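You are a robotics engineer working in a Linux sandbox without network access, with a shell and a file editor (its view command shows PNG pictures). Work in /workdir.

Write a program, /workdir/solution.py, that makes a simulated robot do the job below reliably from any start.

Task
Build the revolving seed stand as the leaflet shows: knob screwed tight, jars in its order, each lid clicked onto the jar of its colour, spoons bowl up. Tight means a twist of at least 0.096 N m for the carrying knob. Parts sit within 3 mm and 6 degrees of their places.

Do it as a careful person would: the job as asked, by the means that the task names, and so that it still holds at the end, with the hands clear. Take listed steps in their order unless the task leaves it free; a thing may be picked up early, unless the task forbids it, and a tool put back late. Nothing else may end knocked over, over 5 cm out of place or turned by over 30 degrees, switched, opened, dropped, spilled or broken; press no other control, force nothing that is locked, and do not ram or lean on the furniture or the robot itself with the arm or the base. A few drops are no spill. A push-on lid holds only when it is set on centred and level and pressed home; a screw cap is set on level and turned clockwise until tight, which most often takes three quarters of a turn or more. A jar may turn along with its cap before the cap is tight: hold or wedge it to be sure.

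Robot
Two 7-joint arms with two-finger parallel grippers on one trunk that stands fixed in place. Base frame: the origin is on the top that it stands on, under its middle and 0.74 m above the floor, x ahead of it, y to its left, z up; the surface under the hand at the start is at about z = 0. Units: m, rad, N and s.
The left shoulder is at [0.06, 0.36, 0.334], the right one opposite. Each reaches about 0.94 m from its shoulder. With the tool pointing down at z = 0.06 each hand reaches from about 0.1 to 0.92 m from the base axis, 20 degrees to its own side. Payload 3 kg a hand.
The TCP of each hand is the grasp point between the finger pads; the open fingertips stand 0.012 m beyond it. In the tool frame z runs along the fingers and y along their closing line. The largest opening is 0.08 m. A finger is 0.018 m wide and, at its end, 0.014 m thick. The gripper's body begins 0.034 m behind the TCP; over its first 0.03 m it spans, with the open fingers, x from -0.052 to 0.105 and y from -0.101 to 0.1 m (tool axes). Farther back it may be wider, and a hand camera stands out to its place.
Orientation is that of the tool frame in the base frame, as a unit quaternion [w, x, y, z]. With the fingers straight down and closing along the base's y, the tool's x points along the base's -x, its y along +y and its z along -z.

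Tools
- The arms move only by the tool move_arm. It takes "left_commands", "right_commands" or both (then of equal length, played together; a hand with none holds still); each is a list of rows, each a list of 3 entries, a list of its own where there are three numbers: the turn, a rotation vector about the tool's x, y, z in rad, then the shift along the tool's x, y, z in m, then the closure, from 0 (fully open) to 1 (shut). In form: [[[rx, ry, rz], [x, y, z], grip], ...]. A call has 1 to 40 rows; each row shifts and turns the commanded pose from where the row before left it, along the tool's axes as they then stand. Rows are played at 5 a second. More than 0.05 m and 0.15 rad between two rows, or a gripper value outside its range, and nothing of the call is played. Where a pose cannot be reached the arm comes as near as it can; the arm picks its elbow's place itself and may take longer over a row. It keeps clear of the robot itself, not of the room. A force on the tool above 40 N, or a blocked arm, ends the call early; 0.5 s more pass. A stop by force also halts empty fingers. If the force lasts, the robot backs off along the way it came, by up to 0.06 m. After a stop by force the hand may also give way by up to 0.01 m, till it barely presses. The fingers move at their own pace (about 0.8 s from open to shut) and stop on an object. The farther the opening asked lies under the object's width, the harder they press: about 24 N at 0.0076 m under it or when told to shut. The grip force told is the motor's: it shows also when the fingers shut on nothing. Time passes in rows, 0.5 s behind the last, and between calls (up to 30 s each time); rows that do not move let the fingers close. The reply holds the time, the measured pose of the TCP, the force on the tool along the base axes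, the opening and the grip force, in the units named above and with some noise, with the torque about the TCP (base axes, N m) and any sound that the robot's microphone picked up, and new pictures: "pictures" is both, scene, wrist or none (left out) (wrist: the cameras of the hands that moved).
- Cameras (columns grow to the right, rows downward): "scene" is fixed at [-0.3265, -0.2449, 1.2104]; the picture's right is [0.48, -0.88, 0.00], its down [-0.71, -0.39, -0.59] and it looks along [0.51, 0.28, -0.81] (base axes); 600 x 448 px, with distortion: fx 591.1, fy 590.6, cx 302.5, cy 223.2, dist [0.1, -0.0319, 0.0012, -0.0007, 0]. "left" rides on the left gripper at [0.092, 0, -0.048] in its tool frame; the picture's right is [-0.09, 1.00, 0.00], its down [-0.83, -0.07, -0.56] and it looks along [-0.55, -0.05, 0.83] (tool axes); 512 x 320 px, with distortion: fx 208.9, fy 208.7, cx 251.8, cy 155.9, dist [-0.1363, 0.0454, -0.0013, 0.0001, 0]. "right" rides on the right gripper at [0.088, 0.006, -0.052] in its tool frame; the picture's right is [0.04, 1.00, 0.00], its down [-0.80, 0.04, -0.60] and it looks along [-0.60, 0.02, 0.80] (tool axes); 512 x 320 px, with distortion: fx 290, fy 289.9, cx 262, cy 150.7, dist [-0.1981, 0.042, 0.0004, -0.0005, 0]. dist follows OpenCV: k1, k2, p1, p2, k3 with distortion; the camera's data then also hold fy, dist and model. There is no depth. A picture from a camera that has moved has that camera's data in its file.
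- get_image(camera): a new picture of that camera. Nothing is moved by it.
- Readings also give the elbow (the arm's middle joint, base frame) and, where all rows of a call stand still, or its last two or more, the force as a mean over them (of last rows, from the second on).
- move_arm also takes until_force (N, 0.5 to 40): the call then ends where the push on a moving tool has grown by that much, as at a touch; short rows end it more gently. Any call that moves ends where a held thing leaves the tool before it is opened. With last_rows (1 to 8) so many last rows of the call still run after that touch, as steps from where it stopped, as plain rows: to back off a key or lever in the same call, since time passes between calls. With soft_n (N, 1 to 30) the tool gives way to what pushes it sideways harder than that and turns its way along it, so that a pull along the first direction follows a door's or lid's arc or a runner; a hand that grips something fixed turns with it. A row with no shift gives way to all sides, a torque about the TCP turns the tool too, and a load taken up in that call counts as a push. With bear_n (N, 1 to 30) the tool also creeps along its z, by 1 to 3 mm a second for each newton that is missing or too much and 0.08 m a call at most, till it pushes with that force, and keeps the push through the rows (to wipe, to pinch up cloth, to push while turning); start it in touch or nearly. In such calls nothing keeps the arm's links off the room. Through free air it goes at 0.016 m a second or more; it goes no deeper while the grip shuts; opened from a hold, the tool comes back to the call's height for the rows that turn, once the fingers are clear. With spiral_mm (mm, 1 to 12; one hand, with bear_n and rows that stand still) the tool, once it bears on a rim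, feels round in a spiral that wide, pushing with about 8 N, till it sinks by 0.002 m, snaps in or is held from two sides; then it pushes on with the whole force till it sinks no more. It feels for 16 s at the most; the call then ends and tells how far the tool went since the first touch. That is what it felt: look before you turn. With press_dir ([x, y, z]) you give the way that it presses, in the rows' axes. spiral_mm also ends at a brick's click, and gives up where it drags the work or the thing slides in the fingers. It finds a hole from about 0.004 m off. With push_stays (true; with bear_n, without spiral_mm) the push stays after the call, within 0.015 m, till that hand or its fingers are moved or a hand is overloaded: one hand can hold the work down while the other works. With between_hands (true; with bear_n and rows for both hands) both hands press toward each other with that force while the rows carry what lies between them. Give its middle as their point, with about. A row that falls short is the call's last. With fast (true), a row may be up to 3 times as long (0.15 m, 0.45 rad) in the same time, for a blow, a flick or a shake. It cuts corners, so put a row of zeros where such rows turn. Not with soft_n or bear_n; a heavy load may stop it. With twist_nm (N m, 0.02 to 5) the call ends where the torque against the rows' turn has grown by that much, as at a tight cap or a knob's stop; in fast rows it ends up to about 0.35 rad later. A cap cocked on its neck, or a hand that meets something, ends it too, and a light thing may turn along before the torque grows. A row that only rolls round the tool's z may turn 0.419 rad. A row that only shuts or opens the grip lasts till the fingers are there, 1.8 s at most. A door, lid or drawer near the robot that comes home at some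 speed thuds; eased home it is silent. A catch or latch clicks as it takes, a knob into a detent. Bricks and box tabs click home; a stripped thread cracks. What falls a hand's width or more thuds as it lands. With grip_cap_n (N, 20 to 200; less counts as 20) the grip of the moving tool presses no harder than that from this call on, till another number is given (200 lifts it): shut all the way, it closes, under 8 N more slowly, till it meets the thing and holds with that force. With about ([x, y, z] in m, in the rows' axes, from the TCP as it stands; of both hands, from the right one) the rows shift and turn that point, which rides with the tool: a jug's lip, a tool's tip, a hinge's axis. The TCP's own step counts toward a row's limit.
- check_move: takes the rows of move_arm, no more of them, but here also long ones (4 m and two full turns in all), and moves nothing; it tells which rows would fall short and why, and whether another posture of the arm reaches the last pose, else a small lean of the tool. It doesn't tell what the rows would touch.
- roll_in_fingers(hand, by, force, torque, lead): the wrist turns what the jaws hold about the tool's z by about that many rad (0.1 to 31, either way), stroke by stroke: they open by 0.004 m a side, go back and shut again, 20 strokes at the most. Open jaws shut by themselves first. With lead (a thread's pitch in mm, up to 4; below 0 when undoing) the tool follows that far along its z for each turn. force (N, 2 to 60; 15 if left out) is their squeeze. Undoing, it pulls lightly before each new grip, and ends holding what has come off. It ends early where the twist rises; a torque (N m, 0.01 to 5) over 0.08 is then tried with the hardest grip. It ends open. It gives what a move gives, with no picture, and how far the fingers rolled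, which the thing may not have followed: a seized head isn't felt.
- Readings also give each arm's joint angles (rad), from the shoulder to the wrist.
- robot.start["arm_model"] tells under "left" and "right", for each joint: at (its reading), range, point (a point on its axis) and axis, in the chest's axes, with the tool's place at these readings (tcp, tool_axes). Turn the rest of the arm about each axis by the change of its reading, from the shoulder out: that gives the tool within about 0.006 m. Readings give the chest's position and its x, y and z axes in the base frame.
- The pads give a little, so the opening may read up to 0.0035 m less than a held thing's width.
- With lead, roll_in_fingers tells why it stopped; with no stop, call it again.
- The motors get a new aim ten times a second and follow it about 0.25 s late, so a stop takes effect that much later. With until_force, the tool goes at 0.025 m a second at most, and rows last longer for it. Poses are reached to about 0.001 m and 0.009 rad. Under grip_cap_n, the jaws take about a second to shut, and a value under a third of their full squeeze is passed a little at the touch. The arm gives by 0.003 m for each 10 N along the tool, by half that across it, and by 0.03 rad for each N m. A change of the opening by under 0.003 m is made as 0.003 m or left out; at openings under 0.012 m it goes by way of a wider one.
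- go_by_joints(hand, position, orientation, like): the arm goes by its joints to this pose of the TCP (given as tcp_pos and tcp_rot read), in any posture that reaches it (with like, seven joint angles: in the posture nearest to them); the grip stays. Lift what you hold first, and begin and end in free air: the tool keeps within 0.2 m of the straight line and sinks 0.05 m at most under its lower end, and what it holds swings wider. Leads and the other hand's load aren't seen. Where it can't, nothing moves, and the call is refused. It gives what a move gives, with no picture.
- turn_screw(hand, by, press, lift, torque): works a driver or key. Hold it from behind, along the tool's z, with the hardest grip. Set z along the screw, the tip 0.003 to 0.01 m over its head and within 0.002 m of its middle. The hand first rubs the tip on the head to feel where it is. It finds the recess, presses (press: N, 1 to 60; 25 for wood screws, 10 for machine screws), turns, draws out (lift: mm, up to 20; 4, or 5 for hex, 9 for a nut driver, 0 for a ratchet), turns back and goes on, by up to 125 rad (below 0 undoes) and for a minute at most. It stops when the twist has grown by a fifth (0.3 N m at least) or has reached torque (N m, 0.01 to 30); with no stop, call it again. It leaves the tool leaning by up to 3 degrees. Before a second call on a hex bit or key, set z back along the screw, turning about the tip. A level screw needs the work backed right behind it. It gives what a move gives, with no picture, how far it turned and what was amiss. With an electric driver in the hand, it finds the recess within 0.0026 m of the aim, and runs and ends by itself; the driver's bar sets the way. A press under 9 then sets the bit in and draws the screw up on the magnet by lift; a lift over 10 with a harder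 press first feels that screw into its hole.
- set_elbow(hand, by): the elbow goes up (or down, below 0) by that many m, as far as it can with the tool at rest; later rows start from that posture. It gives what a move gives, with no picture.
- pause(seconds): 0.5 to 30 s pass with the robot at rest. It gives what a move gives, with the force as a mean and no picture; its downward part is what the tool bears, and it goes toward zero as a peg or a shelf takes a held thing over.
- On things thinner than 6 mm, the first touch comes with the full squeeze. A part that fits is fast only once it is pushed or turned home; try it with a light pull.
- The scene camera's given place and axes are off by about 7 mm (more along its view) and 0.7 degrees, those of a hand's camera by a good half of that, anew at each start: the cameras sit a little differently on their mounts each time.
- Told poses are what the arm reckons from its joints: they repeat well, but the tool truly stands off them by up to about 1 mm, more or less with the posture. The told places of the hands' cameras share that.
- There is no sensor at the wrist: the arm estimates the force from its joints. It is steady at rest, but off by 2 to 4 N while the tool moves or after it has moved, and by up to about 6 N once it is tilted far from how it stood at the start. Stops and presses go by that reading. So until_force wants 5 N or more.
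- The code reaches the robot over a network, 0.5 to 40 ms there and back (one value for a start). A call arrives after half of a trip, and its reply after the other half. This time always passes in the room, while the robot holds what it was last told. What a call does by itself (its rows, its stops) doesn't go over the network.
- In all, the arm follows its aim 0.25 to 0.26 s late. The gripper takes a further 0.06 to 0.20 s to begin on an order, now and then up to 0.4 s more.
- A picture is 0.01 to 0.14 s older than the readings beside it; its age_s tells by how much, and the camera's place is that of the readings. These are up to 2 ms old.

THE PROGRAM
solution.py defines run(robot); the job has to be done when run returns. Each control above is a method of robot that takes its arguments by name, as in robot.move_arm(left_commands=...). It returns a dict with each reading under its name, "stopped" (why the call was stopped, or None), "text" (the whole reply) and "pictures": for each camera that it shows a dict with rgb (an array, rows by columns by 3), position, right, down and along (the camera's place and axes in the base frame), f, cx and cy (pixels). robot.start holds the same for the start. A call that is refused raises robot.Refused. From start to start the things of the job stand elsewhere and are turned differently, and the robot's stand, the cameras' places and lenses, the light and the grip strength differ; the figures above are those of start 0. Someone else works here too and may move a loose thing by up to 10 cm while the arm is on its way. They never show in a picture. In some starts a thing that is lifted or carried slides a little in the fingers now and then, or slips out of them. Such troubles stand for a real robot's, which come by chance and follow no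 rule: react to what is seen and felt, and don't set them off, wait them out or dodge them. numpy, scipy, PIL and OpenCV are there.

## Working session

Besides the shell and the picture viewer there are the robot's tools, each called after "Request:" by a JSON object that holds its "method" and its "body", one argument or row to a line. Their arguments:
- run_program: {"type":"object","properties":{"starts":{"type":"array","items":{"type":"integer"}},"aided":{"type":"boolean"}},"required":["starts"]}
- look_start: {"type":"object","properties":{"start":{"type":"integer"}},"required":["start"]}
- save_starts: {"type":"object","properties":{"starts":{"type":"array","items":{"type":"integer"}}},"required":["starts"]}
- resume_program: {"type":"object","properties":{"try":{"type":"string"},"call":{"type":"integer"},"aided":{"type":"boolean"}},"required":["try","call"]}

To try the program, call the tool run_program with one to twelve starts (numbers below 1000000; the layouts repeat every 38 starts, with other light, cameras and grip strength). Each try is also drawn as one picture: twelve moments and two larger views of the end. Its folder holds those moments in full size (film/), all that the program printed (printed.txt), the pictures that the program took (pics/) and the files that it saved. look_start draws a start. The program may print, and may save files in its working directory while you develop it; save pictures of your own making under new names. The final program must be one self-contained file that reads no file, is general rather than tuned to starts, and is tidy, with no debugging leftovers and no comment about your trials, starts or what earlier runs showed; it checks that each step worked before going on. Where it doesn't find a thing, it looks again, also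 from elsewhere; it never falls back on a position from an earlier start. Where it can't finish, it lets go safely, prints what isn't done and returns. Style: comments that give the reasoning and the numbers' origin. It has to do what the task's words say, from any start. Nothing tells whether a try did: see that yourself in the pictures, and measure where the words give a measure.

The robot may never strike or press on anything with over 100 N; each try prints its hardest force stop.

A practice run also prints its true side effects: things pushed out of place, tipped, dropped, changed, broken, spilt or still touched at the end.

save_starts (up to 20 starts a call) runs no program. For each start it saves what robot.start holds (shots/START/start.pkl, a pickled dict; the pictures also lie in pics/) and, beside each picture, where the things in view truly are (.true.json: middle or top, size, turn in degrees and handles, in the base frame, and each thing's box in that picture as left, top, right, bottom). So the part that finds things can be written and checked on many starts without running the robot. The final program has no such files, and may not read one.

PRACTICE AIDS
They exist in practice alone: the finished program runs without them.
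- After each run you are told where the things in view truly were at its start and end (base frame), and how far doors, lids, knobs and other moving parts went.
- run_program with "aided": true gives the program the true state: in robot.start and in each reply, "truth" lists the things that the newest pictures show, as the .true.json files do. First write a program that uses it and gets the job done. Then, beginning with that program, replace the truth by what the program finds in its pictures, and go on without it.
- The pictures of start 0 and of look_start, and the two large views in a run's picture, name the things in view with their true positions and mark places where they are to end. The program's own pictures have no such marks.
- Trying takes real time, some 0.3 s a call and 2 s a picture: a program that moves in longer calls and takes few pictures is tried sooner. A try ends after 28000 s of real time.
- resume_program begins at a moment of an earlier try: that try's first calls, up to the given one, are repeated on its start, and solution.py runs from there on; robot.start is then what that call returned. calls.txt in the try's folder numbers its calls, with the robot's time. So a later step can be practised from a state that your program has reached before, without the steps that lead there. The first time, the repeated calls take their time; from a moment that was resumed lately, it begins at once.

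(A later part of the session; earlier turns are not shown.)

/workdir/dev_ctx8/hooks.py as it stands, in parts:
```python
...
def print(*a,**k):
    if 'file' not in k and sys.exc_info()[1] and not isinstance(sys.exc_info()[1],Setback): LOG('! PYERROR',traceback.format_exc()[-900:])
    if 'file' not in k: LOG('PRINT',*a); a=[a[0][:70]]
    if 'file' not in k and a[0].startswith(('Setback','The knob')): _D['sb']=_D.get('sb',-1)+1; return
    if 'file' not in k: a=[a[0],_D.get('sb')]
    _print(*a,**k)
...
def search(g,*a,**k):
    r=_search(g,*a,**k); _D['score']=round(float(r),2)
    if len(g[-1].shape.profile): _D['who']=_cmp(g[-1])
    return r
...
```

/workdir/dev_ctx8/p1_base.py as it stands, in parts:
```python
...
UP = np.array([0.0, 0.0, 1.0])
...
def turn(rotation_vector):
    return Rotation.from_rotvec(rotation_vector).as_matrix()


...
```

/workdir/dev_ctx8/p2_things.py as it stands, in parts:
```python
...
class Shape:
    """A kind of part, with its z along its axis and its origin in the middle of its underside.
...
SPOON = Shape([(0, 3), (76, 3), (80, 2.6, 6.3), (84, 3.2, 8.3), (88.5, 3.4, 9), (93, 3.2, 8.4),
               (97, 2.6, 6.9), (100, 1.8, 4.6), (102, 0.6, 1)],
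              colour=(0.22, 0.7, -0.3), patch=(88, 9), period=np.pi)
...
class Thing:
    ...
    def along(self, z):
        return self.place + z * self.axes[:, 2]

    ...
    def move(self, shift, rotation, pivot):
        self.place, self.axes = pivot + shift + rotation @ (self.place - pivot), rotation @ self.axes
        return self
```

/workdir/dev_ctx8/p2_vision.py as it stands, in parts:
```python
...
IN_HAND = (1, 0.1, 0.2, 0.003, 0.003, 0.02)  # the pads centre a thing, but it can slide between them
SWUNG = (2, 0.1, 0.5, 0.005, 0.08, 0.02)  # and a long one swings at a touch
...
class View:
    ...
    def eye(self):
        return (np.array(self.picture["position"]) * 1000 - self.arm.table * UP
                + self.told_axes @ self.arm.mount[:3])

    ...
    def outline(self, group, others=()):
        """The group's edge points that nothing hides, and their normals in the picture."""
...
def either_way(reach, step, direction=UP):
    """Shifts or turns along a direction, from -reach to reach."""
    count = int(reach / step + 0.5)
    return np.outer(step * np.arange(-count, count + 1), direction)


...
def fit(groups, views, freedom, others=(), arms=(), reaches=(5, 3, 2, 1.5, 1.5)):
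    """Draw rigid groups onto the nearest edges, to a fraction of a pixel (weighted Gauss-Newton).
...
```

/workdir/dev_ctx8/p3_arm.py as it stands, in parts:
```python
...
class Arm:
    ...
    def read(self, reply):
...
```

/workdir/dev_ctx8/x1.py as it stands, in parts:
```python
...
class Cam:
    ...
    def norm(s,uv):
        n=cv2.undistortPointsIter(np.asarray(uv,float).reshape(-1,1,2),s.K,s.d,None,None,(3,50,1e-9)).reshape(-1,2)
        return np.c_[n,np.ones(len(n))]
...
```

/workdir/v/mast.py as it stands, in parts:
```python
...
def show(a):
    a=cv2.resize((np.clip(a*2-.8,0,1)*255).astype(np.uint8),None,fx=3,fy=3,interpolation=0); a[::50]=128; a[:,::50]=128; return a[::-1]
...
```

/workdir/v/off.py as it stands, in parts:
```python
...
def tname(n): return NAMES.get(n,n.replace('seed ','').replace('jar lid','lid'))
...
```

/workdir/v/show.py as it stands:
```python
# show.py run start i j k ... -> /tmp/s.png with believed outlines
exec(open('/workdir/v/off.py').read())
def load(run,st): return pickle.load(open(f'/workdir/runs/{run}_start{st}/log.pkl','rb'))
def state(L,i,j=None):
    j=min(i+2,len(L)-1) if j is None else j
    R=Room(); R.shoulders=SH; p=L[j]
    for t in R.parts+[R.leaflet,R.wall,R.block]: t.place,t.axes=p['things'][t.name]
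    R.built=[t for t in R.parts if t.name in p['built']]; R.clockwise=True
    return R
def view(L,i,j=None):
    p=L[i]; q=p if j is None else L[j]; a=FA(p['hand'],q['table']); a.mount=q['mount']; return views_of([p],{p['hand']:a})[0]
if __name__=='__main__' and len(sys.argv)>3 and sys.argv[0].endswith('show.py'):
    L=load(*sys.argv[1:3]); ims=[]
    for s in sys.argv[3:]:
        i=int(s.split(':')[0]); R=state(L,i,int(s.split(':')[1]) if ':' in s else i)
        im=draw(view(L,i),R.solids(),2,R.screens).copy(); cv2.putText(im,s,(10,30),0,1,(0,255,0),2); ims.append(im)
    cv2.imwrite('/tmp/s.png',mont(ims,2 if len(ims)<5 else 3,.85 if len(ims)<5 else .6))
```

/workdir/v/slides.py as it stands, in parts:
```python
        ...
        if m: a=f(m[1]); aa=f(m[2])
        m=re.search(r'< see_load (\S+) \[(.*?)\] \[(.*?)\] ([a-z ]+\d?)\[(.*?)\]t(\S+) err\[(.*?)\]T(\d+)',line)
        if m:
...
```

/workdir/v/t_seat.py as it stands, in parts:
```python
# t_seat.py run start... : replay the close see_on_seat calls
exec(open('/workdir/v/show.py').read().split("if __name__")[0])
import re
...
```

View /tmp/s.png

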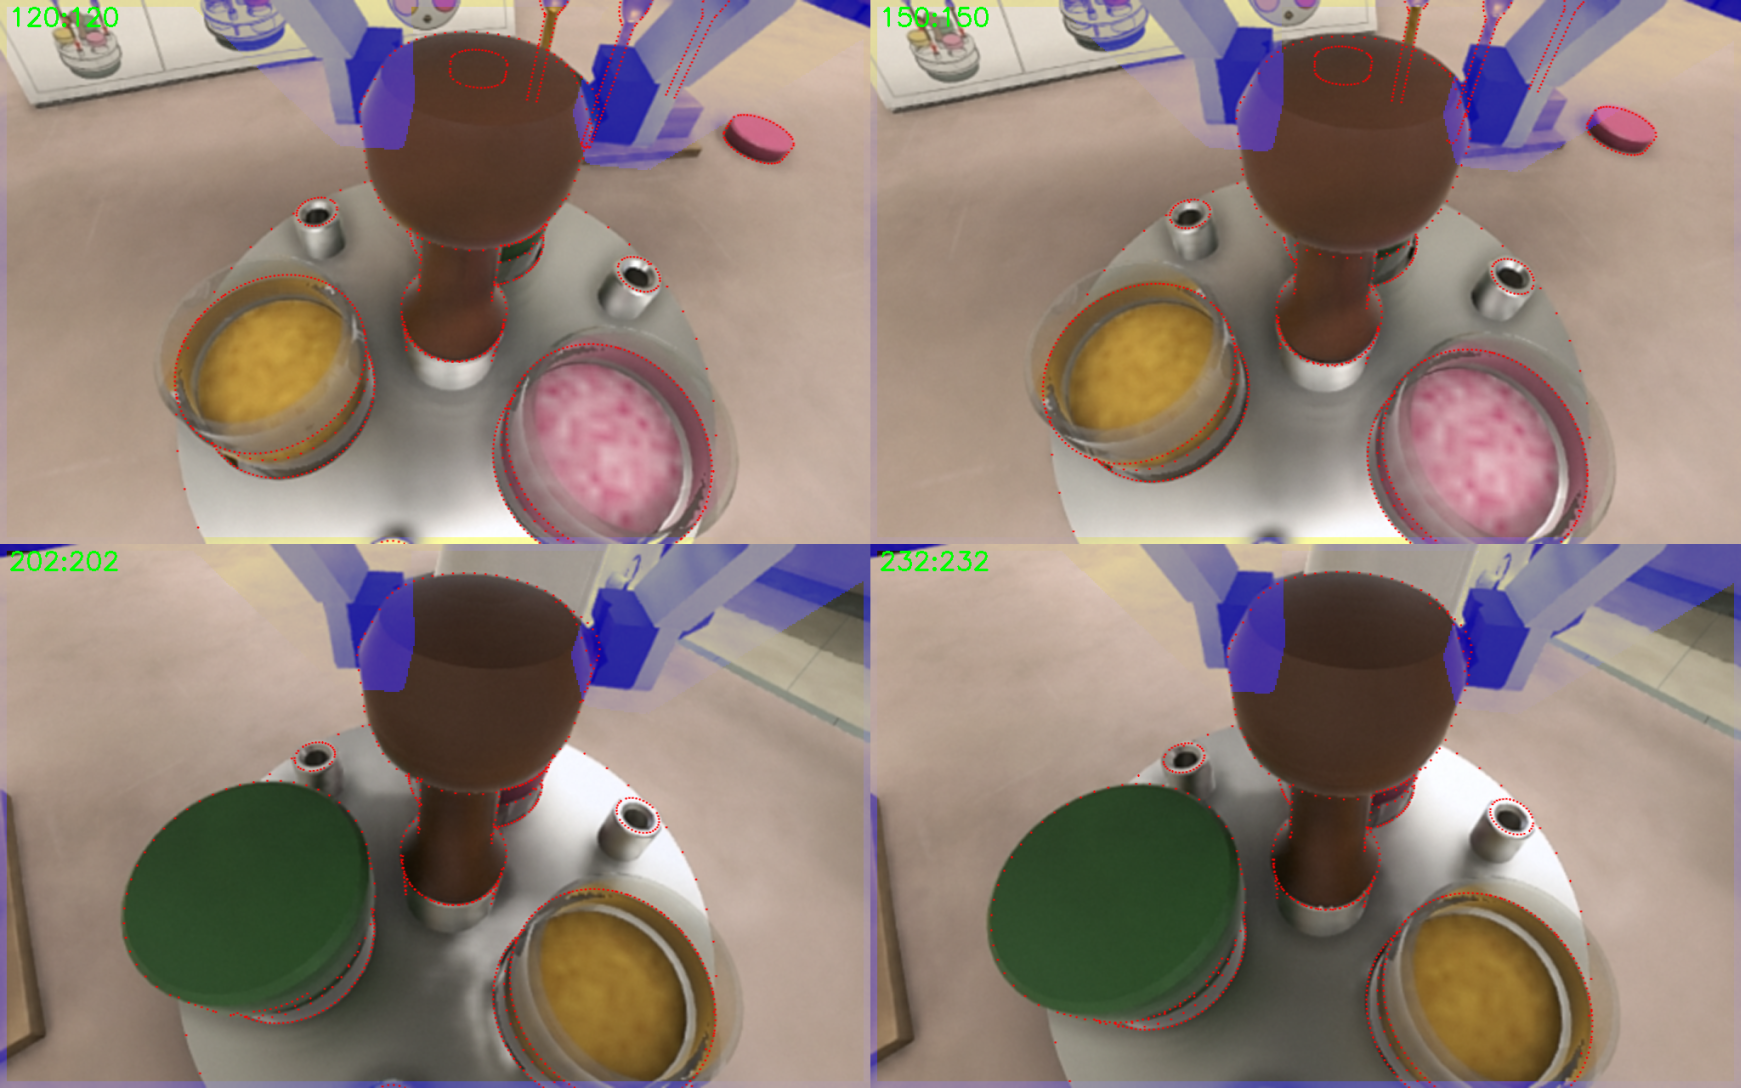

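```bash
cd /workdir && cat /tmp/a.txt | cut -c1-170; cat > v/t_load.py <<'EOF'
# t_load.py out run... : replay see_load, keep all hypotheses
exec(open('/workdir/v/show.py').read().split("if __name__")[0])
import re,glob
out=[]
for d in sum((sorted(glob.glob(f'/workdir/runs/{r}/log.txt')) for r in sys.argv[2:]),[]):
    run,st=re.search(r'(\d+)_start(\d+)',d).groups(); L=load(run,st)
    for line in open(d):
        if '. pic' in line: i=int(line.split()[-1])
        if '< see_load' not in line: continue
        R=state(L,i,i); v=view(L,i); arm=v.arm; part=next(p for p in R.parts if p.name==L[i]['load'])
        T=[t for t in L[i]['truth'] or [] if tname(t['name'])==('spoon' if part.shape is SPOON else part.name)]
        if not T: continue
        u=min(T,key=lambda u:np.linalg.norm(np.array(u['centre'])*1000-part.middle)); err=lambda t:t.middle+L[i]['table']*UP-np.array(u['centre'])*1000
        c=arm.axes[:,1]; axes=turn(np.arctan2(-c[0],c[1])*UP); others=[t for t in R.screens if t is not part]; views=[v]
        shown=len(v.outline([part],others)[0])/len(v.outline([part])[0]); H=[(search([replace(part)],views,others=others),err(part),np.degrees(part.tilt))]
        for side,slide,swing in ((0,0,0),(1,8,0),(4,8,0.5)):
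            trial=replace(part)
            search([trial],views,either_way(side,1,axes[:,0])[:,None]+either_way(slide,1),either_way(swing,0.04,axes[:,1]),others,arm.tcp)
            fit([[Thing("grip",Shape(),arm.tcp,axes),trial]],views,SWUNG if part.shape is SPOON else IN_HAND,others,reaches=(6,4,3,2,1.5))
            H.append((search([trial],views,others=others),err(trial),np.degrees(trial.tilt)))
        out.append((run,st,i,part.name,shown,u['tilt'],H))
pickle.dump(out,open(sys.argv[1],'wb'))
EOF
export OMP_NUM_THREADS=1; (timeout 560 python3 v/t_load.py /tmp/l1.pkl '045_start1*' > /tmp/c.txt 2>&1 & timeout 560 python3 v/t_load.py /tmp/l2.pkl '045_start[389]*' '036_start[23]*'  > /tmp/d.txt 2>&1; wait); tail -3 /tmp/c.txt /tmp/d.txt; ls -la /tmp/l?.pkl
```

```text
-rw-r--r-- 1 agent agent  71133 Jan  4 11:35 /tmp/l1.pkl
-rw-r--r-- 1 agent agent 121444 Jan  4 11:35 /tmp/l2.pkltail: option used in invalid context -- 3
```

```bash
cd /workdir && cat /tmp/a.txt | cut -c1-170; cat > v/t_load2.py <<'EOF'
import pickle,numpy as np
np.set_printoptions(precision=1,suppress=True)
O=pickle.load(open('/tmp/l1.pkl','rb'))+pickle.load(open('/tmp/l2.pkl','rb')); print(len(O))
for run,st,i,name,shown,T,H in O:
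    e=[np.linalg.norm(h[1]) for h in H]
    if min(e)>20: continue
    k=1+np.argmax([h[0]-d for h,d in zip(H[1:],(0,.07,.12))])
    if k>1 or shown<.7 or e[k]>3.6 or np.linalg.norm(H[k][1][:2])>2.4: print(run,st,i,name,f'sh{shown:.1f} T{T} k{k}',' | '.join(f'{h[0]:.2f} {np.hypot(*h[1][:2]):.1f} {h[1][2]:.1f} t{h[2]:.0f}' for h in H))
EOF
python3 v/t_load2.py
```

```text
17 70 cases
8  165 bearing was True 0.82 22.6 now True False [345.   78.   22.5] err [-0.3  0.1  0.9] tilt 3 2
8 22 cases
18  412 plate was True 0.68 60.8 now True True [ 280.4 -171.3   60.8] err [0.4 0.7 2.2] tilt 0 0
18 3055 spoon 2 was True 0.6 32. now True True [ 286.  -178.8   32.1] err [0.1 1.6 2.4] tilt 1 0
18 21 cases
32  454 sleeve was True 0.64 41.7 now True True [364.   84.5  41.7] err [-0.7  0.6 -2.6] tilt 2 0
32 26 cases
35 20 cases
452
045 10 50 plate sh1.0 T0 k2 0.09 1.3 0.9 t0 | 0.38 0.8 2.1 t1 | 0.51 0.8 3.2 t0 | 0.51 0.8 3.2 t0
045 11 19 knob sh1.0 T86 k1 0.37 1.5 0.2 t86 | 0.51 2.5 -0.0 t86 | 0.51 2.5 -0.1 t86 | 0.54 3.4 -2.0 t88
045 11 39 dish sh1.0 T0 k1 0.52 2.9 0.9 t0 | 0.73 2.5 -0.2 t0 | 0.74 2.5 -1.0 t0 | 0.74 2.5 -1.0 t0
045 11 40 dish sh1.0 T0 k1 0.73 2.8 -0.6 t0 | 0.77 2.5 -0.9 t0 | 0.77 2.5 -1.2 t0 | 0.77 2.5 -1.2 t0
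045 11 66 knob sh1.0 T0 k1 0.63 1.7 -0.1 t0 | 0.71 2.9 -0.0 t0 | 0.70 2.1 0.6 t0 | 0.72 3.2 -0.2 t2
045 11 99 pink jar sh0.7 T0 k1 0.54 0.2 0.0 t0 | 0.54 0.3 0.0 t0 | 0.54 0.3 0.0 t0 | 0.54 0.3 0.0 t0
045 11 115 green lid sh0.6 T0 k1 0.53 0.4 0.0 t0 | 0.53 0.6 0.0 t0 | 0.53 0.6 0.0 t0 | 0.53 1.2 1.1 t5
045 11 149 spoon 2 sh1.0 T3 k2 0.56 0.5 -0.4 t3 | 0.58 0.6 -0.4 t3 | 0.65 0.4 2.5 t3 | 0.67 3.4 -4.3 t2
045 14 149 dish sh1.0 T1 k2 0.54 2.7 0.0 t1 | 0.58 1.9 -0.3 t1 | 0.73 1.6 -1.5 t0 | 0.70 1.2 -1.3 t2
045 14 215 green lid sh0.6 T0 k1 0.46 0.5 0.4 t0 | 0.46 0.5 0.4 t0 | 0.47 1.4 -0.5 t0 | 0.47 1.4 -0.5 t0
045 14 223 pink lid sh0.6 T0 k1 0.47 1.1 1.0 t0 | 0.46 1.0 1.1 t0 | 0.46 1.0 1.1 t0 | 0.48 0.6 -0.9 t5
045 14 231 yellow lid sh0.6 T0 k1 0.18 0.1 0.1 t0 | 0.18 0.0 0.1 t0 | 0.19 1.1 1.1 t0 | 0.18 0.6 -1.8 t7
045 16 226 sleeve sh1.0 T117 k3 -0.04 2.8 3.7 t110 | 0.22 1.7 3.7 t110 | 0.21 3.1 -1.3 t110 | 0.59 0.7 0.8 t83
045 16 265 sleeve sh1.0 T90 k2 0.43 0.4 1.5 t90 | 0.42 0.8 1.4 t90 | 0.54 1.6 0.5 t90 | 0.59 1.1 0.5 t88
045 17 78 knob sh1.0 T0 k1 0.51 2.0 0.1 t0 | 0.53 2.5 0.1 t0 | 0.53 1.8 1.0 t0 | 0.53 1.8 1.0 t0
045 17 113 green lid sh0.6 T0 k1 0.50 1.0 0.7 t0 | 0.51 1.0 0.6 t0 | 0.53 1.2 -0.3 t0 | 0.54 0.8 -0.4 t2
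045 17 135 pink lid sh0.5 T0 k1 0.10 0.8 0.0 t0 | 0.12 1.0 0.0 t0 | 0.13 0.3 1.0 t0 | 0.16 3.3 -3.0 t2
045 17 143 yellow lid sh0.4 T0 k1 0.17 0.6 0.1 t0 | 0.19 0.8 0.0 t0 | 0.21 0.6 -0.9 t0 | 0.26 3.3 -7.2 t28
045 18 91 green jar sh0.6 T1 k1 0.58 0.9 0.3 t0 | 0.59 1.0 0.4 t0 | 0.59 1.0 0.4 t0 | 0.59 1.0 0.4 t0
045 18 104 pink jar sh0.6 T0 k1 0.59 0.3 1.0 t0 | 0.62 0.5 0.8 t0 | 0.60 0.8 0.2 t0 | 0.60 0.8 0.2 t0
045 18 112 yellow jar sh0.6 T0 k1 0.66 1.3 1.6 t0 | 0.65 1.0 1.6 t0 | 0.65 1.0 1.6 t0 | 0.65 1.0 1.6 t0
045 18 120 green lid sh0.3 T0 k3 0.19 1.0 0.3 t0 | 0.20 1.3 0.3 t0 | 0.22 0.8 1.2 t0 | 0.39 6.4 -2.6 t12
045 18 150 green lid sh0.2 T0 k3 0.13 0.5 0.7 t0 | 0.20 1.6 0.8 t0 | 0.30 1.9 1.8 t0 | 0.37 0.5 0.8 t7
045 18 168 green lid sh0.1 T0 k2 0.00 1.4 0.4 t0 | 0.00 1.3 0.4 t0 | 0.42 3.1 2.6 t0 | 0.44 4.1 0.4 t7
045 18 171 green lid sh0.0 T0 k3 0.00 6.8 2.0 t0 | 0.00 6.8 2.0 t0 | 0.00 6.8 -6.0 t0 | 0.46 8.9 2.9 t9
045 18 199 pink lid sh1.0 T0 k2 0.35 1.3 1.0 t0 | 0.40 1.3 1.2 t0 | 0.53 0.5 2.2 t0 | 0.54 1.9 1.1 t2
045 18 202 pink lid sh0.3 T0 k3 0.18 1.0 1.7 t0 | 0.18 1.3 1.7 t0 | 0.18 1.3 1.7 t0 | 0.41 0.7 -2.2 t18
045 18 229 pink lid sh1.0 T0 k2 0.34 1.7 0.4 t0 | 0.36 1.5 0.5 t0 | 0.51 0.5 1.6 t0 | 0.54 2.0 0.5 t2
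045 18 232 pink lid sh0.2 T0 k3 0.10 1.3 1.1 t0 | 0.12 1.2 1.1 t0 | 0.14 1.3 2.1 t0 | 0.40 1.2 -1.0 t14
045 18 290 spoon 1 sh1.0 T0 k2 0.00 2.1 0.3 t0 | -0.01 2.0 0.3 t0 | 0.13 1.5 -7.7 t1 | 0.14 1.6 -5.0 t6
045 32 29 bearing sh1.0 T0 k2 0.46 0.2 -0.6 t0 | 0.49 0.8 -0.7 t0 | 0.56 1.2 -2.6 t0 | 0.55 2.5 -5.4 t11
045 32 138 green lid sh0.6 T0 k1 0.50 0.9 0.4 t0 | 0.49 1.1 0.4 t0 | 0.49 1.1 0.4 t0 | 0.50 2.4 -1.5 t5
045 32 166 pink lid sh0.6 T0 k1 0.52 0.6 -0.0 t0 | 0.54 0.9 0.1 t0 | 0.54 0.9 0.1 t0 | 0.53 1.8 -0.9 t2
045 32 184 spoon 1 sh1.0 T3 k2 0.08 1.7 26.1 t1 | 0.49 0.9 26.2 t2 | 0.57 0.6 18.2 t2 | 0.24 13.5 33.5 t32
045 35 79 knob sh1.0 T0 k1 0.67 2.7 0.3 t0 | 0.69 2.7 0.3 t0 | 0.69 2.7 0.3 t0 | 0.69 2.7 0.3 t0
045 35 111 green lid sh0.6 T0 k1 0.29 0.9 0.9 t0 | 0.31 1.1 0.9 t0 | 0.34 0.2 -0.0 t0 | 0.36 0.3 -2.8 t18
045 35 124 pink lid sh0.6 T0 k1 0.49 1.4 0.2 t0 | 0.51 1.7 0.2 t0 | 0.52 2.0 0.2 t0 | 0.52 1.3 1.2 t2
045 35 132 yellow lid sh0.6 T0 k1 0.40 0.9 -0.6 t0 | 0.43 0.7 -0.5 t0 | 0.44 0.7 -0.5 t0 | 0.45 1.7 -2.5 t4
045 35 137 spoon 1 sh1.0 T1 k2 0.52 1.0 -0.5 t0 | 0.51 1.1 -0.5 t0 | 0.59 2.3 -0.5 t1 | 0.61 2.8 -7.4 t5
045 35 140 spoon 1 sh1.0 T1 k1 0.53 1.8 -0.7 t0 | 0.72 2.8 -0.7 t2 | 0.71 2.1 3.3 t0 | 0.73 3.2 -4.7 t4
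045 8 19 bearing sh1.0 T0 k2 0.57 0.5 0.6 t0 | 0.54 0.5 0.5 t0 | 0.64 1.4 -6.4 t0 | 0.66 2.1 -3.1 t14
045 8 22 bearing sh1.0 T0 k1 0.71 1.4 -6.7 t0 | 0.72 1.4 -6.7 t0 | 0.73 0.6 -1.7 t0 | 0.77 0.4 -1.7 t5
045 8 196 knob sh1.0 T86 k1 0.45 1.4 -0.1 t86 | 0.58 2.4 -0.0 t86 | 0.57 2.4 -0.1 t86 | 0.63 3.7 -1.3 t88
045 8 201 knob sh1.0 T86 k3 0.40 0.5 0.4 t86 | 0.45 0.4 0.5 t86 | 0.46 2.3 1.2 t86 | 0.58 1.7 -3.9 t72
045 8 214 green jar sh1.0 T0 k2 0.32 1.9 1.0 t0 | 0.31 2.7 1.0 t0 | 0.52 2.7 -5.0 t0 | 0.50 1.7 -6.8 t2
045 8 222 green jar sh0.9 T4 k3 0.22 0.4 2.8 t0 | 0.24 0.4 2.8 t0 | 0.48 0.5 -2.2 t0 | 0.54 0.9 -0.0 t4
045 8 250 yellow jar sh1.0 T90 k2 0.25 0.8 0.1 t90 | 0.32 2.3 0.5 t90 | 0.49 1.6 -4.8 t90 | 0.49 1.6 -4.8 t90
045 8 276 green lid sh0.6 T0 k1 0.48 0.4 0.3 t0 | 0.52 0.4 0.4 t0 | 0.52 0.5 0.3 t0 | 0.52 0.5 0.3 t0
045 8 284 pink lid sh0.6 T0 k1 0.12 0.7 1.0 t0 | 0.19 0.8 1.0 t0 | 0.23 1.2 -1.0 t0 | 0.27 2.4 -4.0 t7
045 8 292 yellow lid sh1.0 T3 k3 0.25 1.4 1.7 t0 | 0.28 1.4 1.6 t0 | 0.45 3.5 0.7 t0 | 0.58 4.2 0.8 t2
045 8 297 spoon 1 sh1.0 T1 k2 0.52 0.4 1.0 t1 | 0.51 0.7 1.1 t1 | 0.62 0.3 3.1 t1 | 0.63 0.2 0.1 t3
045 8 308 spoon 2 sh1.0 T1 k2 0.49 0.7 0.4 t0 | 0.49 0.5 0.4 t1 | 0.57 0.9 -7.5 t1 | 0.56 1.6 -5.5 t4
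045 9 185 pink lid sh1.0 T180 k1 0.52 2.0 0.6 t180 | 0.53 2.5 0.4 t180 | 0.53 2.5 0.4 t180 | 0.55 2.3 -0.4 t175
045 9 224 pink lid sh1.0 T92 k1 0.36 2.0 0.6 t90 | 0.37 2.4 0.6 t90 | 0.42 3.1 -2.4 t90 | 0.42 3.1 -2.4 t90
045 9 267 pink lid sh0.6 T0 k1 0.42 0.4 0.2 t0 | 0.42 0.4 0.2 t0 | 0.42 0.4 0.2 t0 | 0.44 1.0 -0.7 t2
045 9 290 yellow lid sh0.5 T0 k1 0.41 0.5 0.4 t0 | 0.40 0.3 0.5 t0 | 0.40 0.3 0.5 t0 | 0.42 1.0 -0.4 t2
045 9 303 spoon 2 sh1.0 T4 k2 0.11 1.9 8.8 t1 | 0.13 1.7 8.8 t3 | 0.24 2.0 0.8 t3 | 0.23 1.7 0.8 t4
045 9 306 spoon 2 sh1.0 T4 k3 0.26 1.8 8.5 t0 | 0.23 1.9 8.5 t1 | 0.24 1.9 5.5 t0 | 0.48 8.8 2.9 t28
045 9 309 spoon 2 sh1.0 T26 k1 0.44 9.3 -1.2 t2 | 0.47 7.5 -1.1 t1 | 0.41 7.2 -0.3 t2 | 0.44 7.5 4.5 t6
045 9 312 spoon 2 sh1.0 T26 k1 0.40 8.0 -0.5 t2 | 0.45 7.7 -0.3 t1 | 0.43 7.8 0.6 t1 | 0.47 9.4 4.1 t4
045 9 315 spoon 2 sh1.0 T25 k1 0.47 7.8 -0.5 t1 | 0.46 6.6 -0.4 t1 | 0.44 7.1 -8.5 t1 | 0.51 6.0 7.1 t5
045 9 318 spoon 2 sh1.0 T24 k1 0.49 6.7 -0.7 t2 | 0.47 6.2 -0.3 t3 | 0.49 5.8 0.4 t2 | 0.50 4.4 8.6 t9
045 9 321 spoon 2 sh1.0 T22 k1 0.50 6.4 0.0 t2 | 0.50 3.7 0.3 t3 | 0.50 6.5 7.1 t2 | 0.53 3.7 8.5 t4
045 9 324 spoon 2 sh1.0 T21 k1 0.51 4.3 0.4 t2 | 0.55 3.6 0.8 t3 | 0.57 3.3 1.6 t3 | 0.56 2.6 8.9 t4
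045 9 344 spoon 2 sh1.0 T1 k2 0.43 1.2 0.5 t0 | 0.44 0.6 0.5 t0 | 0.52 0.8 5.5 t1 | 0.56 1.8 -6.4 t6
045 9 347 spoon 2 sh1.0 T1 k2 0.49 0.2 0.5 t0 | 0.45 0.1 0.4 t2 | 0.65 0.2 5.4 t1 | 0.70 2.8 -6.4 t6
045 9 366 spoon 3 sh1.0 T90 k2 0.37 2.4 0.1 t90 | 0.44 2.3 -1.4 t85 | 0.54 1.2 -9.3 t85 | 0.56 0.8 -10.9 t78
045 9 367 spoon 3 sh1.0 T5 k1 0.49 10.2 -0.0 t0 | 0.60 8.1 0.2 t0 | 0.59 7.1 0.2 t0 | 0.60 5.2 -1.0 t13
045 9 368 spoon 3 sh1.0 T5 k1 0.60 8.0 -0.1 t0 | 0.58 6.3 0.3 t0 | 0.58 6.3 0.3 t0 | 0.58 6.9 0.1 t4
045 9 369 spoon 3 sh1.0 T6 k1 0.55 5.9 0.1 t0 | 0.58 3.8 -0.3 t2 | 0.59 4.8 -0.4 t1 | 0.59 4.0 -0.3 t0
045 9 370 spoon 3 sh1.0 T3 k1 0.56 4.3 -0.0 t0 | 0.56 3.4 0.0 t1 | 0.61 3.6 -1.8 t1 | 0.61 2.2 -1.8 t3
045 9 371 spoon 3 sh1.0 T2 k1 0.59 4.1 0.1 t0 | 0.57 3.2 0.2 t0 | 0.62 1.2 -2.3 t0 | 0.63 3.2 -2.5 t3
045 9 391 spoon 3 sh1.0 T90 k2 0.43 1.5 -0.1 t91 | 0.45 1.8 -1.5 t85 | 0.55 0.6 -9.7 t84 | 0.58 0.5 -11.0 t79
045 9 392 spoon 3 sh1.0 T6 k1 0.52 10.2 -0.2 t0 | 0.59 7.8 -0.1 t0 | 0.58 7.9 -0.2 t2 | 0.60 4.0 -0.5 t10
045 9 393 spoon 3 sh1.0 T5 k1 0.60 7.7 -0.1 t0 | 0.59 5.1 -0.3 t1 | 0.59 5.1 -0.3 t1 | 0.57 4.2 -0.4 t5
045 9 394 spoon 3 sh1.0 T4 k1 0.60 5.7 -0.2 t0 | 0.58 5.2 0.2 t0 | 0.58 5.2 0.2 t0 | 0.61 5.5 -0.1 t6
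045 9 395 spoon 3 sh1.0 T5 k1 0.59 4.7 0.5 t0 | 0.59 3.3 0.5 t1 | 0.61 3.4 -0.6 t1 | 0.63 2.7 -0.5 t4
045 9 396 spoon 3 sh1.0 T3 k1 0.57 4.4 0.4 t0 | 0.57 3.3 0.2 t1 | 0.62 3.1 -1.4 t0 | 0.63 1.8 -1.3 t2
045 9 397 spoon 3 sh1.0 T2 k2 0.52 2.2 2.1 t0 | 0.48 0.4 1.6 t0 | 0.61 1.4 -0.6 t1 | 0.62 0.8 -0.6 t1
045 9 398 spoon 3 sh1.0 T3 k1 0.51 2.1 -1.6 t0 | 0.53 2.5 -1.1 t1 | 0.60 0.5 -2.9 t1 | 0.62 4.6 -0.2 t5
045 9 399 spoon 3 sh1.0 T4 k1 0.52 2.3 -1.1 t0 | 0.59 4.1 0.0 t2 | 0.59 3.1 0.2 t1 | 0.59 0.5 -2.4 t4
045 9 416 spoon 3 sh1.0 T90 k2 0.42 1.3 0.6 t89 | 0.45 2.1 -1.0 t83 | 0.53 1.0 -9.0 t83 | 0.58 0.5 -11.1 t73
045 9 417 spoon 3 sh1.0 T7 k2 0.53 1.4 2.1 t0 | 0.51 0.7 1.9 t1 | 0.59 1.5 -1.7 t0 | 0.58 3.2 -1.2 t13
036 22 45 sleeve sh1.0 T0 k3 0.33 0.4 0.4 t0 | 0.38 0.3 0.2 t0 | 0.49 2.3 -0.4 t0 | 0.57 2.4 -0.5 t2
036 22 48 sleeve sh1.0 T0 k1 0.62 6.8 -1.1 t0 | 0.63 6.3 -1.0 t0 | 0.62 6.8 -1.1 t0 | 0.62 3.4 -0.4 t2
036 22 82 green jar sh0.7 T0 k1 0.62 0.9 0.8 t0 | 0.66 1.1 0.6 t0 | 0.65 0.8 -0.0 t0 | 0.65 0.8 -0.0 t0
036 22 98 yellow jar sh0.7 T0 k1 0.54 0.8 0.5 t0 | 0.54 0.8 0.6 t0 | 0.54 0.8 0.6 t0 | 0.54 0.8 0.6 t0
036 22 117 green lid sh0.6 T0 k1 0.48 0.9 0.4 t0 | 0.55 1.6 0.5 t0 | 0.55 0.8 1.3 t0 | 0.55 1.0 0.3 t2
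036 22 122 pink lid sh1.0 T0 k2 0.39 0.5 0.6 t0 | 0.49 0.8 0.8 t0 | 0.56 0.2 1.7 t0 | 0.56 0.2 1.7 t0
036 22 125 pink lid sh0.6 T0 k1 0.46 0.6 1.2 t0 | 0.46 0.7 1.2 t0 | 0.47 0.8 1.3 t0 | 0.48 0.7 0.3 t2
036 22 133 yellow lid sh0.6 T0 k1 0.40 0.4 0.6 t0 | 0.39 0.8 0.7 t0 | 0.39 0.8 0.7 t0 | 0.39 0.8 0.7 t0
036 22 154 spoon 3 sh1.0 T1 k2 0.50 0.7 0.8 t1 | 0.53 0.5 0.8 t2 | 0.60 0.3 3.8 t2 | 0.60 0.3 3.8 t2
036 3 19 sleeve sh1.0 T0 k1 0.43 1.8 0.5 t0 | 0.49 2.6 0.6 t0 | 0.49 2.7 0.5 t0 | 0.51 5.0 -1.5 t5
036 3 49 dish sh1.0 T0 k1 0.50 2.3 1.0 t0 | 0.71 3.1 0.5 t0 | 0.74 2.7 -0.7 t0 | 0.73 3.1 -1.8 t2
036 3 76 knob sh1.0 T85 k3 0.01 0.9 0.9 t86 | 0.08 2.2 1.2 t86 | 0.40 0.5 2.8 t86 | 0.53 1.6 0.0 t77
036 3 111 pink jar sh1.0 T90 k3 0.59 0.9 0.3 t90 | 0.55 0.6 0.4 t90 | 0.62 0.3 -1.7 t90 | 0.72 4.9 -3.4 t78
036 3 183 spoon 2 sh1.0 T0 k2 0.52 0.1 1.0 t0 | 0.54 0.6 1.0 t1 | 0.66 0.4 4.0 t0 | 0.69 1.5 -3.9 t5
036 32 30 dish sh1.0 T1 k2 0.03 0.9 7.7 t0 | 0.15 2.0 7.4 t1 | 0.67 0.8 -0.3 t1 | 0.64 0.7 -0.9 t2
036 32 101 green lid sh0.6 T0 k1 0.48 0.6 0.6 t0 | 0.49 0.8 0.6 t0 | 0.49 1.2 -0.4 t0 | 0.51 0.7 -1.4 t5
036 37 45 sleeve sh1.0 T0 k1 0.34 0.9 0.2 t0 | 0.61 2.6 0.4 t0 | 0.64 1.6 1.3 t0 | 0.64 1.9 1.2 t7
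036 37 74 green jar sh1.0 T0 k2 0.12 0.6 -0.4 t0 | 0.55 1.8 0.3 t0 | 0.67 0.6 1.7 t0 | 0.67 0.6 1.7 t0
036 37 114 green lid sh0.6 T0 k1 0.42 0.6 0.8 t0 | 0.41 0.8 0.8 t0 | 0.42 2.3 -0.1 t0 | 0.42 3.4 -1.1 t3
036 37 119 pink lid sh1.0 T0 k2 0.27 0.5 0.4 t0 | 0.44 1.0 0.6 t0 | 0.61 1.1 2.5 t0 | 0.60 0.7 1.4 t2
036 37 127 yellow lid sh1.0 T0 k2 0.26 1.1 0.0 t0 | 0.43 1.9 0.2 t0 | 0.60 0.3 2.1 t0 | 0.60 1.5 1.0 t2
036 37 130 yellow lid sh0.5 T0 k1 0.40 1.2 2.1 t0 | 0.40 1.2 2.2 t0 | 0.40 1.2 2.2 t0 | 0.39 1.3 2.0 t2
```

```bash
cd /workdir && cat > v/t_load3.py <<'EOF'
import pickle,numpy as np,collections
O=pickle.load(open('/tmp/l1.pkl','rb'))+pickle.load(open('/tmp/l2.pkl','rb')); G=collections.defaultdict(list); prev=None
for run,st,i,name,shown,T,H in O:
    first=not(prev and prev[:2]==(run,st) and prev[3]==name and i-prev[2] in (1,3)); prev=(run,st,i,name)
    if np.linalg.norm(H[0][1])>6 or not first: continue
    G[name.split()[-1] if 'spoon' not in name else 'spoon'].append([np.hypot(*H[0][1][:2]),np.hypot(*H[1][1][:2]),np.hypot(*(H[0][1]+H[1][1])[:2])/2,np.hypot(*(H[0][1]-H[1][1])[:2]),H[2][0]-H[1][0],H[3][0]-H[1][0]])
for k,v in G.items(): v=np.array(v); print(k,len(v),'rms prior/fit/half/diff',np.sqrt((v[:,:4]**2).mean(0)).round(2),'max',v.max(0).round(2))
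EOF
python3 v/t_load3.py; for s in 8 9 10 11 14 16 17 18 32 35; do echo -n "$s: spirals $(grep -c spiral_mm runs/045_start$s/log.txt) starts $(grep -c '< start' runs/045_start$s/log.txt); "; done
```

```text
bearing 19 rms prior/fit/half/diff [0.91 0.93 0.91 0.34] max [1.51 1.55 1.53 0.65 0.1  0.12]
dish 15 rms prior/fit/half/diff [1.83 1.75 1.76 0.73] max [2.88 3.14 2.72 1.47 0.06 0.06]
sleeve 20 rms prior/fit/half/diff [0.95 1.16 0.99 0.76] max [2.84 2.64 2.27 1.83 0.13 0.37]
plate 14 rms prior/fit/half/diff [1.17 0.97 1.03 0.62] max [2.23 1.78 2.   1.25 0.13 0.13]
knob 36 rms prior/fit/half/diff [1.09 1.62 1.3  0.92] max [2.01 2.87 2.27 2.45 0.32 0.45]
jar 42 rms prior/fit/half/diff [0.91 1.   0.89 0.7 ] max [1.86 2.72 2.29 1.84 0.21 0.19]
lid 57 rms prior/fit/half/diff [1.04 1.18 1.08 0.57] max [2.48 2.48 2.33 2.47 0.17 0.17]
spoon 37 rms prior/fit/half/diff [1.09 1.36 1.17 0.75] max [2.42 2.26 2.34 1.82 0.12 0.15]
foot 2 rms prior/fit/half/diff [0.65 0.54 0.59 0.17] max [0.73 0.63 0.68 0.21 0.   0.  ]
8: spirals 0 starts 14; 9: spirals 1 starts 14; 10: spirals 0 starts 7; 11: spirals 2 starts 14; 14: spirals 1 starts 14; 16: spirals 2 starts 3; 17: spirals 0 starts 14; 18: spirals 1 starts 17; 32: spirals 0 starts 14; 35: spirals 0 starts 14; 
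```

```bash
cd /workdir && cat > v/tries.py <<'EOF'
import re,sys,glob,collections
C=collections.Counter()
for d in sorted(glob.glob('/workdir/runs/0[34][0-9]_start*/log.txt')+glob.glob('/workdir/runs/02[5-9]_start*/log.txt')):
    for line in open(d):
        m=re.search(r'take === (.*?) (left|right) \[(.*?)\]',line)
        if m: name=m[1]; n=-1; ly=float(m[3].split()[2])<40
        if '< see_load' in line: n+=1
        if '< start' in line or '! start' in line:
            k='spoon'+'L'*ly if 'spoon' in name else name.split()[-1]; C[k]+=1
            if n>1 or '! start' in line: print(d[14:-8].replace('_start',' '),line[:4],k,n,'ok' if '< start' in line else line.split('start')[1][:45].replace(' the ',' '),end=';\n')
print(C)
EOF
python3 v/tries.py
```

```text
Traceback (most recent call last):
  File "/workdir/v/tries.py", line 7, in <module>
    if '< see_load' in line: n+=1
                             ^
NameError: name 'n' is not defined
```

```bash
cd /workdir && sed -i 's/^C=collections.Counter()/C=collections.Counter(); n=0; name="?"; ly=0/' v/tries.py && python3 v/tries.py | tr '\n' ' '
```

```text
025 1  124 ? 3 ok; 025 1  208 ? 5 ok; 025 1  248 ? 7 ok; 025 1  289 ? 9 ok; 025 15  119 ? 15 ok; 025 15  305 ? 17 ok; 025 15  365 ? 19 ok; 025 15  410 ? 21 ok; 025 15  510 ? 25 ok; 025 15  663 ? 27 ok; 025 15  707 ? 29 ok; 025 15  746 ? 30  left arm stopped in row 11 (left hand): ; 025 7   92 ? 32 ok; 025 7  178 ? 34 ok; 025 7  224 ? 36 ok; 025 7  289 ? 38 ok; 025 7  390 ? 42 ok; 025 7  543 ? 44 ok; 025 7  584 ? 46 ok; 027 5  194 bearing 0  stand isn't where it was score -0.0 foot; 027 5 1078 spoon 0  right arm stopped in row 9 (right hand):; 027 7  322 sleeve 1  right arm stopped in row 10 (right hand); 028 7 2233 spoon 5 ok; 034 22 1473 spoon 4 ok; 034 3 1216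 lid 0  right arm out of reach score 0.55 knob[3; 034 37 1187 spoon 2 ok; 036 3 2023 spoon 5 ok; 045 16 2379 sleeve 3  sleeve met something over its seat score; 045 18 1616 lid 2 ok; 045 18 1872 lid 1  left arm out of reach score 0.41 pink li; 045 18 2805 spoonL 0  left arm out of reach score 0.65 spoon 3; 045 32 2726 spoon 2 ok; 045 9 3293 spoon 8  spoon 2 didn't go in score 0.53 spoon 2[; 045 9 3649 spoonL 8  spoon 3 didn't go in score 0.6 spoon 3[ ; 045 9 3807 spoonL 8  spoon 3 didn't go in score 0.59 spoon 3[; 045 9 3937 spoonL 3 ok; Counter({'jar': 67, 'lid': 64, 'spoon': 49, 'bearing': 29, 'dish': 27, 'sleeve': 26, 'plate': 24, 'knob': 24, '?': 19, 'spoonL': 9}) 
```

```bash
cd /workdir && cat > v/t_tip.py <<'EOF'
exec(open('/workdir/v/show.py').read().split("if __name__")[0])
import re,glob
STEM=Shape([(0,3),(20,3)]); E=[]
for d in sum((sorted(glob.glob(f'/workdir/runs/{r}/log.txt')) for r in sys.argv[1:]),[]):
    run,st=re.search(r'(\d+)_start(\d+)',d).groups(); L=load(run,st); n=0
    for line in open(d):
        if '. pic' in line: i=int(line.split()[-1])
        if '> take' in line: n=0
        if '< see_load' not in line or 'spoon' not in line: continue
        R=state(L,i,i); v=view(L,i); arm=v.arm; part=next(p for p in R.parts if p.name==L[i]['load']); n+=1
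        if n==1: inh=replace(part).move(-arm.tcp,arm.axes.T,arm.tcp)
        part=replace(inh).move(arm.tcp,arm.axes,0)
        T=[t for t in L[i]['truth'] or [] if tname(t['name'])=='spoon']
        if not T or n==1: continue
        u=min(T,key=lambda u:np.linalg.norm(np.array(u['centre'])*1000-part.middle)); err=lambda t:t.middle+L[i]['table']*UP-np.array(u['centre'])*1000
        def ending(s):
            a,b=(search([Thing('',STEM,s.along(z),s.axes)],[v]) for z in (0,-20)); return a-b
        sw=max((replace(part).move(0,turn(r),arm.tcp) for r in either_way(0.6,0.015,arm.axes[:,1])),key=ending)
        sl=max((replace(part).move(s,np.eye(3),0) for s in either_way(12,1)),key=ending)
        dz=(sl.place-part.place)[2]; ds=np.linalg.norm(sw.place-part.place)
        E.append((ds,dz,np.hypot(*err(part)[:2]),np.hypot(*err(sw)[:2])))
        if n in(3,4,6) or ds>2.5 and n==2: print(run,st,i,n,f'T{u["tilt"]} prior t{np.degrees(part.tilt):.0f} e{np.hypot(*err(part)[:2]):.1f} {err(part)[2]:.1f} {ending(part):.2f}| swing {ds:.1f} t{np.degrees(sw.tilt):.0f} e{np.hypot(*err(sw)[:2]):.1f} {ending(sw):.2f}| slide {dz:.0f}')
print(len(E))
EOF
OMP_NUM_THREADS=1 python3 v/t_tip.py '045_*' '036_start3' '034_start22' '034_start37' 028_start7
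```

```text
045 11 144 2 T3 prior t3 e1.9 0.2 0.24| swing 4.3 t0 e0.9 0.38| slide 5
045 11 160 2 T1 prior t1 e0.4 -0.5 0.21| swing 31.2 t26 e9.0 0.37| slide 3
045 14 247 2 T0 prior t1 e0.3 0.9 0.27| swing 33.2 t28 e9.1 0.47| slide -1
045 17 151 2 T1 prior t0 e0.1 0.0 0.27| swing 34.4 t27 e9.8 0.37| slide -1
045 17 159 2 T1 prior t1 e0.5 -0.1 0.31| swing 30.0 t23 e9.0 0.32| slide 0
045 18 290 2 T0 prior t0 e2.1 0.3 -0.00| swing 3.2 t2 e1.3 0.20| slide 12
045 18 353 2 T0 prior t0 e1.6 1.0 0.18| swing 6.9 t6 e0.2 0.35| slide 1
045 32 187 2 T3 prior t1 e2.5 26.3 0.01| swing 10.8 t8 e3.0 0.24| slide -12
045 32 190 3 T2 prior t2 e2.7 26.2 0.03| swing 36.2 t28 e8.4 0.23| slide -11
045 35 148 2 T0 prior t0 e0.6 -0.2 0.18| swing 6.5 t5 e2.5 0.31| slide 4
045 8 308 2 T1 prior t1 e0.3 0.4 0.37| swing 30.7 t26 e8.4 0.52| slide 4
045 9 306 2 T4 prior t0 e1.8 8.5 0.06| swing 36.0 t30 e10.1 0.16| slide 0
045 9 309 3 T26 prior t27 e4.4 7.6 0.13| swing 2.1 t28 e3.9 0.18| slide -11
045 9 312 4 T26 prior t26 e4.7 8.2 0.02| swing 10.7 t17 e7.4 0.19| slide -12
045 9 318 6 T24 prior t24 e4.8 7.6 0.18| swing 7.5 t30 e3.0 0.24| slide 3
045 9 347 2 T1 prior t0 e0.8 0.5 0.24| swing 5.4 t4 e0.7 0.50| slide 5
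045 9 367 2 T5 prior t6 e1.0 2.1 0.32| swing 4.9 t2 e1.9 0.39| slide 1
045 9 368 3 T5 prior t6 e0.6 1.8 0.28| swing 6.9 t0 e2.1 0.38| slide 4
045 9 369 4 T6 prior t6 e0.2 1.7 0.23| swing 3.9 t3 e1.1 0.34| slide 1
045 9 371 6 T2 prior t2 e1.2 1.8 0.27| swing 7.9 t4 e2.8 0.36| slide -1
045 9 392 2 T6 prior t7 e0.7 1.8 0.22| swing 5.0 t2 e1.9 0.37| slide 1
045 9 393 3 T5 prior t6 e0.7 1.7 0.30| swing 6.0 t1 e2.0 0.40| slide 3
045 9 394 4 T4 prior t5 e1.0 1.7 0.20| swing 9.0 t3 e3.0 0.36| slide 1
045 9 396 6 T3 prior t3 e1.5 1.8 0.37| swing 1.0 t2 e1.8 0.38| slide 0
045 9 417 2 T7 prior t6 e0.8 1.4 0.24| swing 12.9 t5 e2.4 0.35| slide 5
045 9 418 3 T5 prior t5 e0.6 0.8 0.30| swing 9.9 t4 e1.6 0.42| slide 1
045 9 419 4 T6 prior t5 e0.2 1.5 0.19| swing 9.9 t3 e1.9 0.31| slide 5
036 3 178 2 T0 prior t0 e1.1 -0.5 0.33| swing 10.8 t9 e3.8 0.40| slide -2
036 3 203 2 T0 prior t1 e0.5 0.3 0.33| swing 32.1 t27 e9.5 0.42| slide 2
036 3 206 3 T1 prior t2 e1.0 1.2 0.34| swing 31.0 t27 e9.7 0.39| slide 3
036 3 209 4 T1 prior t2 e0.5 0.7 0.15| swing 28.9 t25 e8.6 0.38| slide -10
036 3 215 6 T2 prior t3 e1.1 1.1 0.36| swing 2.2 t1 e0.6 0.48| slide 3
034 22 159 2 T3 prior t1 e2.4 0.9 0.23| swing 5.4 t6 e3.9 0.34| slide 5
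034 22 160 3 T3 prior t2 e2.7 1.4 0.15| swing 1.1 t3 e3.0 0.19| slide 2
034 22 161 4 T5 prior t4 e2.6 1.7 0.11| swing 4.3 t7 e3.9 0.18| slide 5
034 22 182 2 T0 prior t1 e0.7 -0.0 0.23| swing 29.6 t25 e8.8 0.43| slide 1
034 37 123 3 T0 prior t1 e0.5 0.2 0.44| swing 2.1 t3 e0.4 0.50| slide -3
028 7 250 2 T0 prior t0 e0.6 1.5 0.06| swing 3.0 t3 e1.2 0.21| slide -9
028 7 273 3 T1 prior t2 e0.2 0.1 0.26| swing 2.1 t0 e0.7 0.36| slide 4
028 7 274 4 T1 prior t2 e0.6 0.6 0.22| swing 2.1 t3 e0.2 0.33| slide 2
028 7 276 6 T1 prior t2 e0.2 -0.2 0.14| swing 2.1 t0 e0.8 0.35| slide -2
73
```

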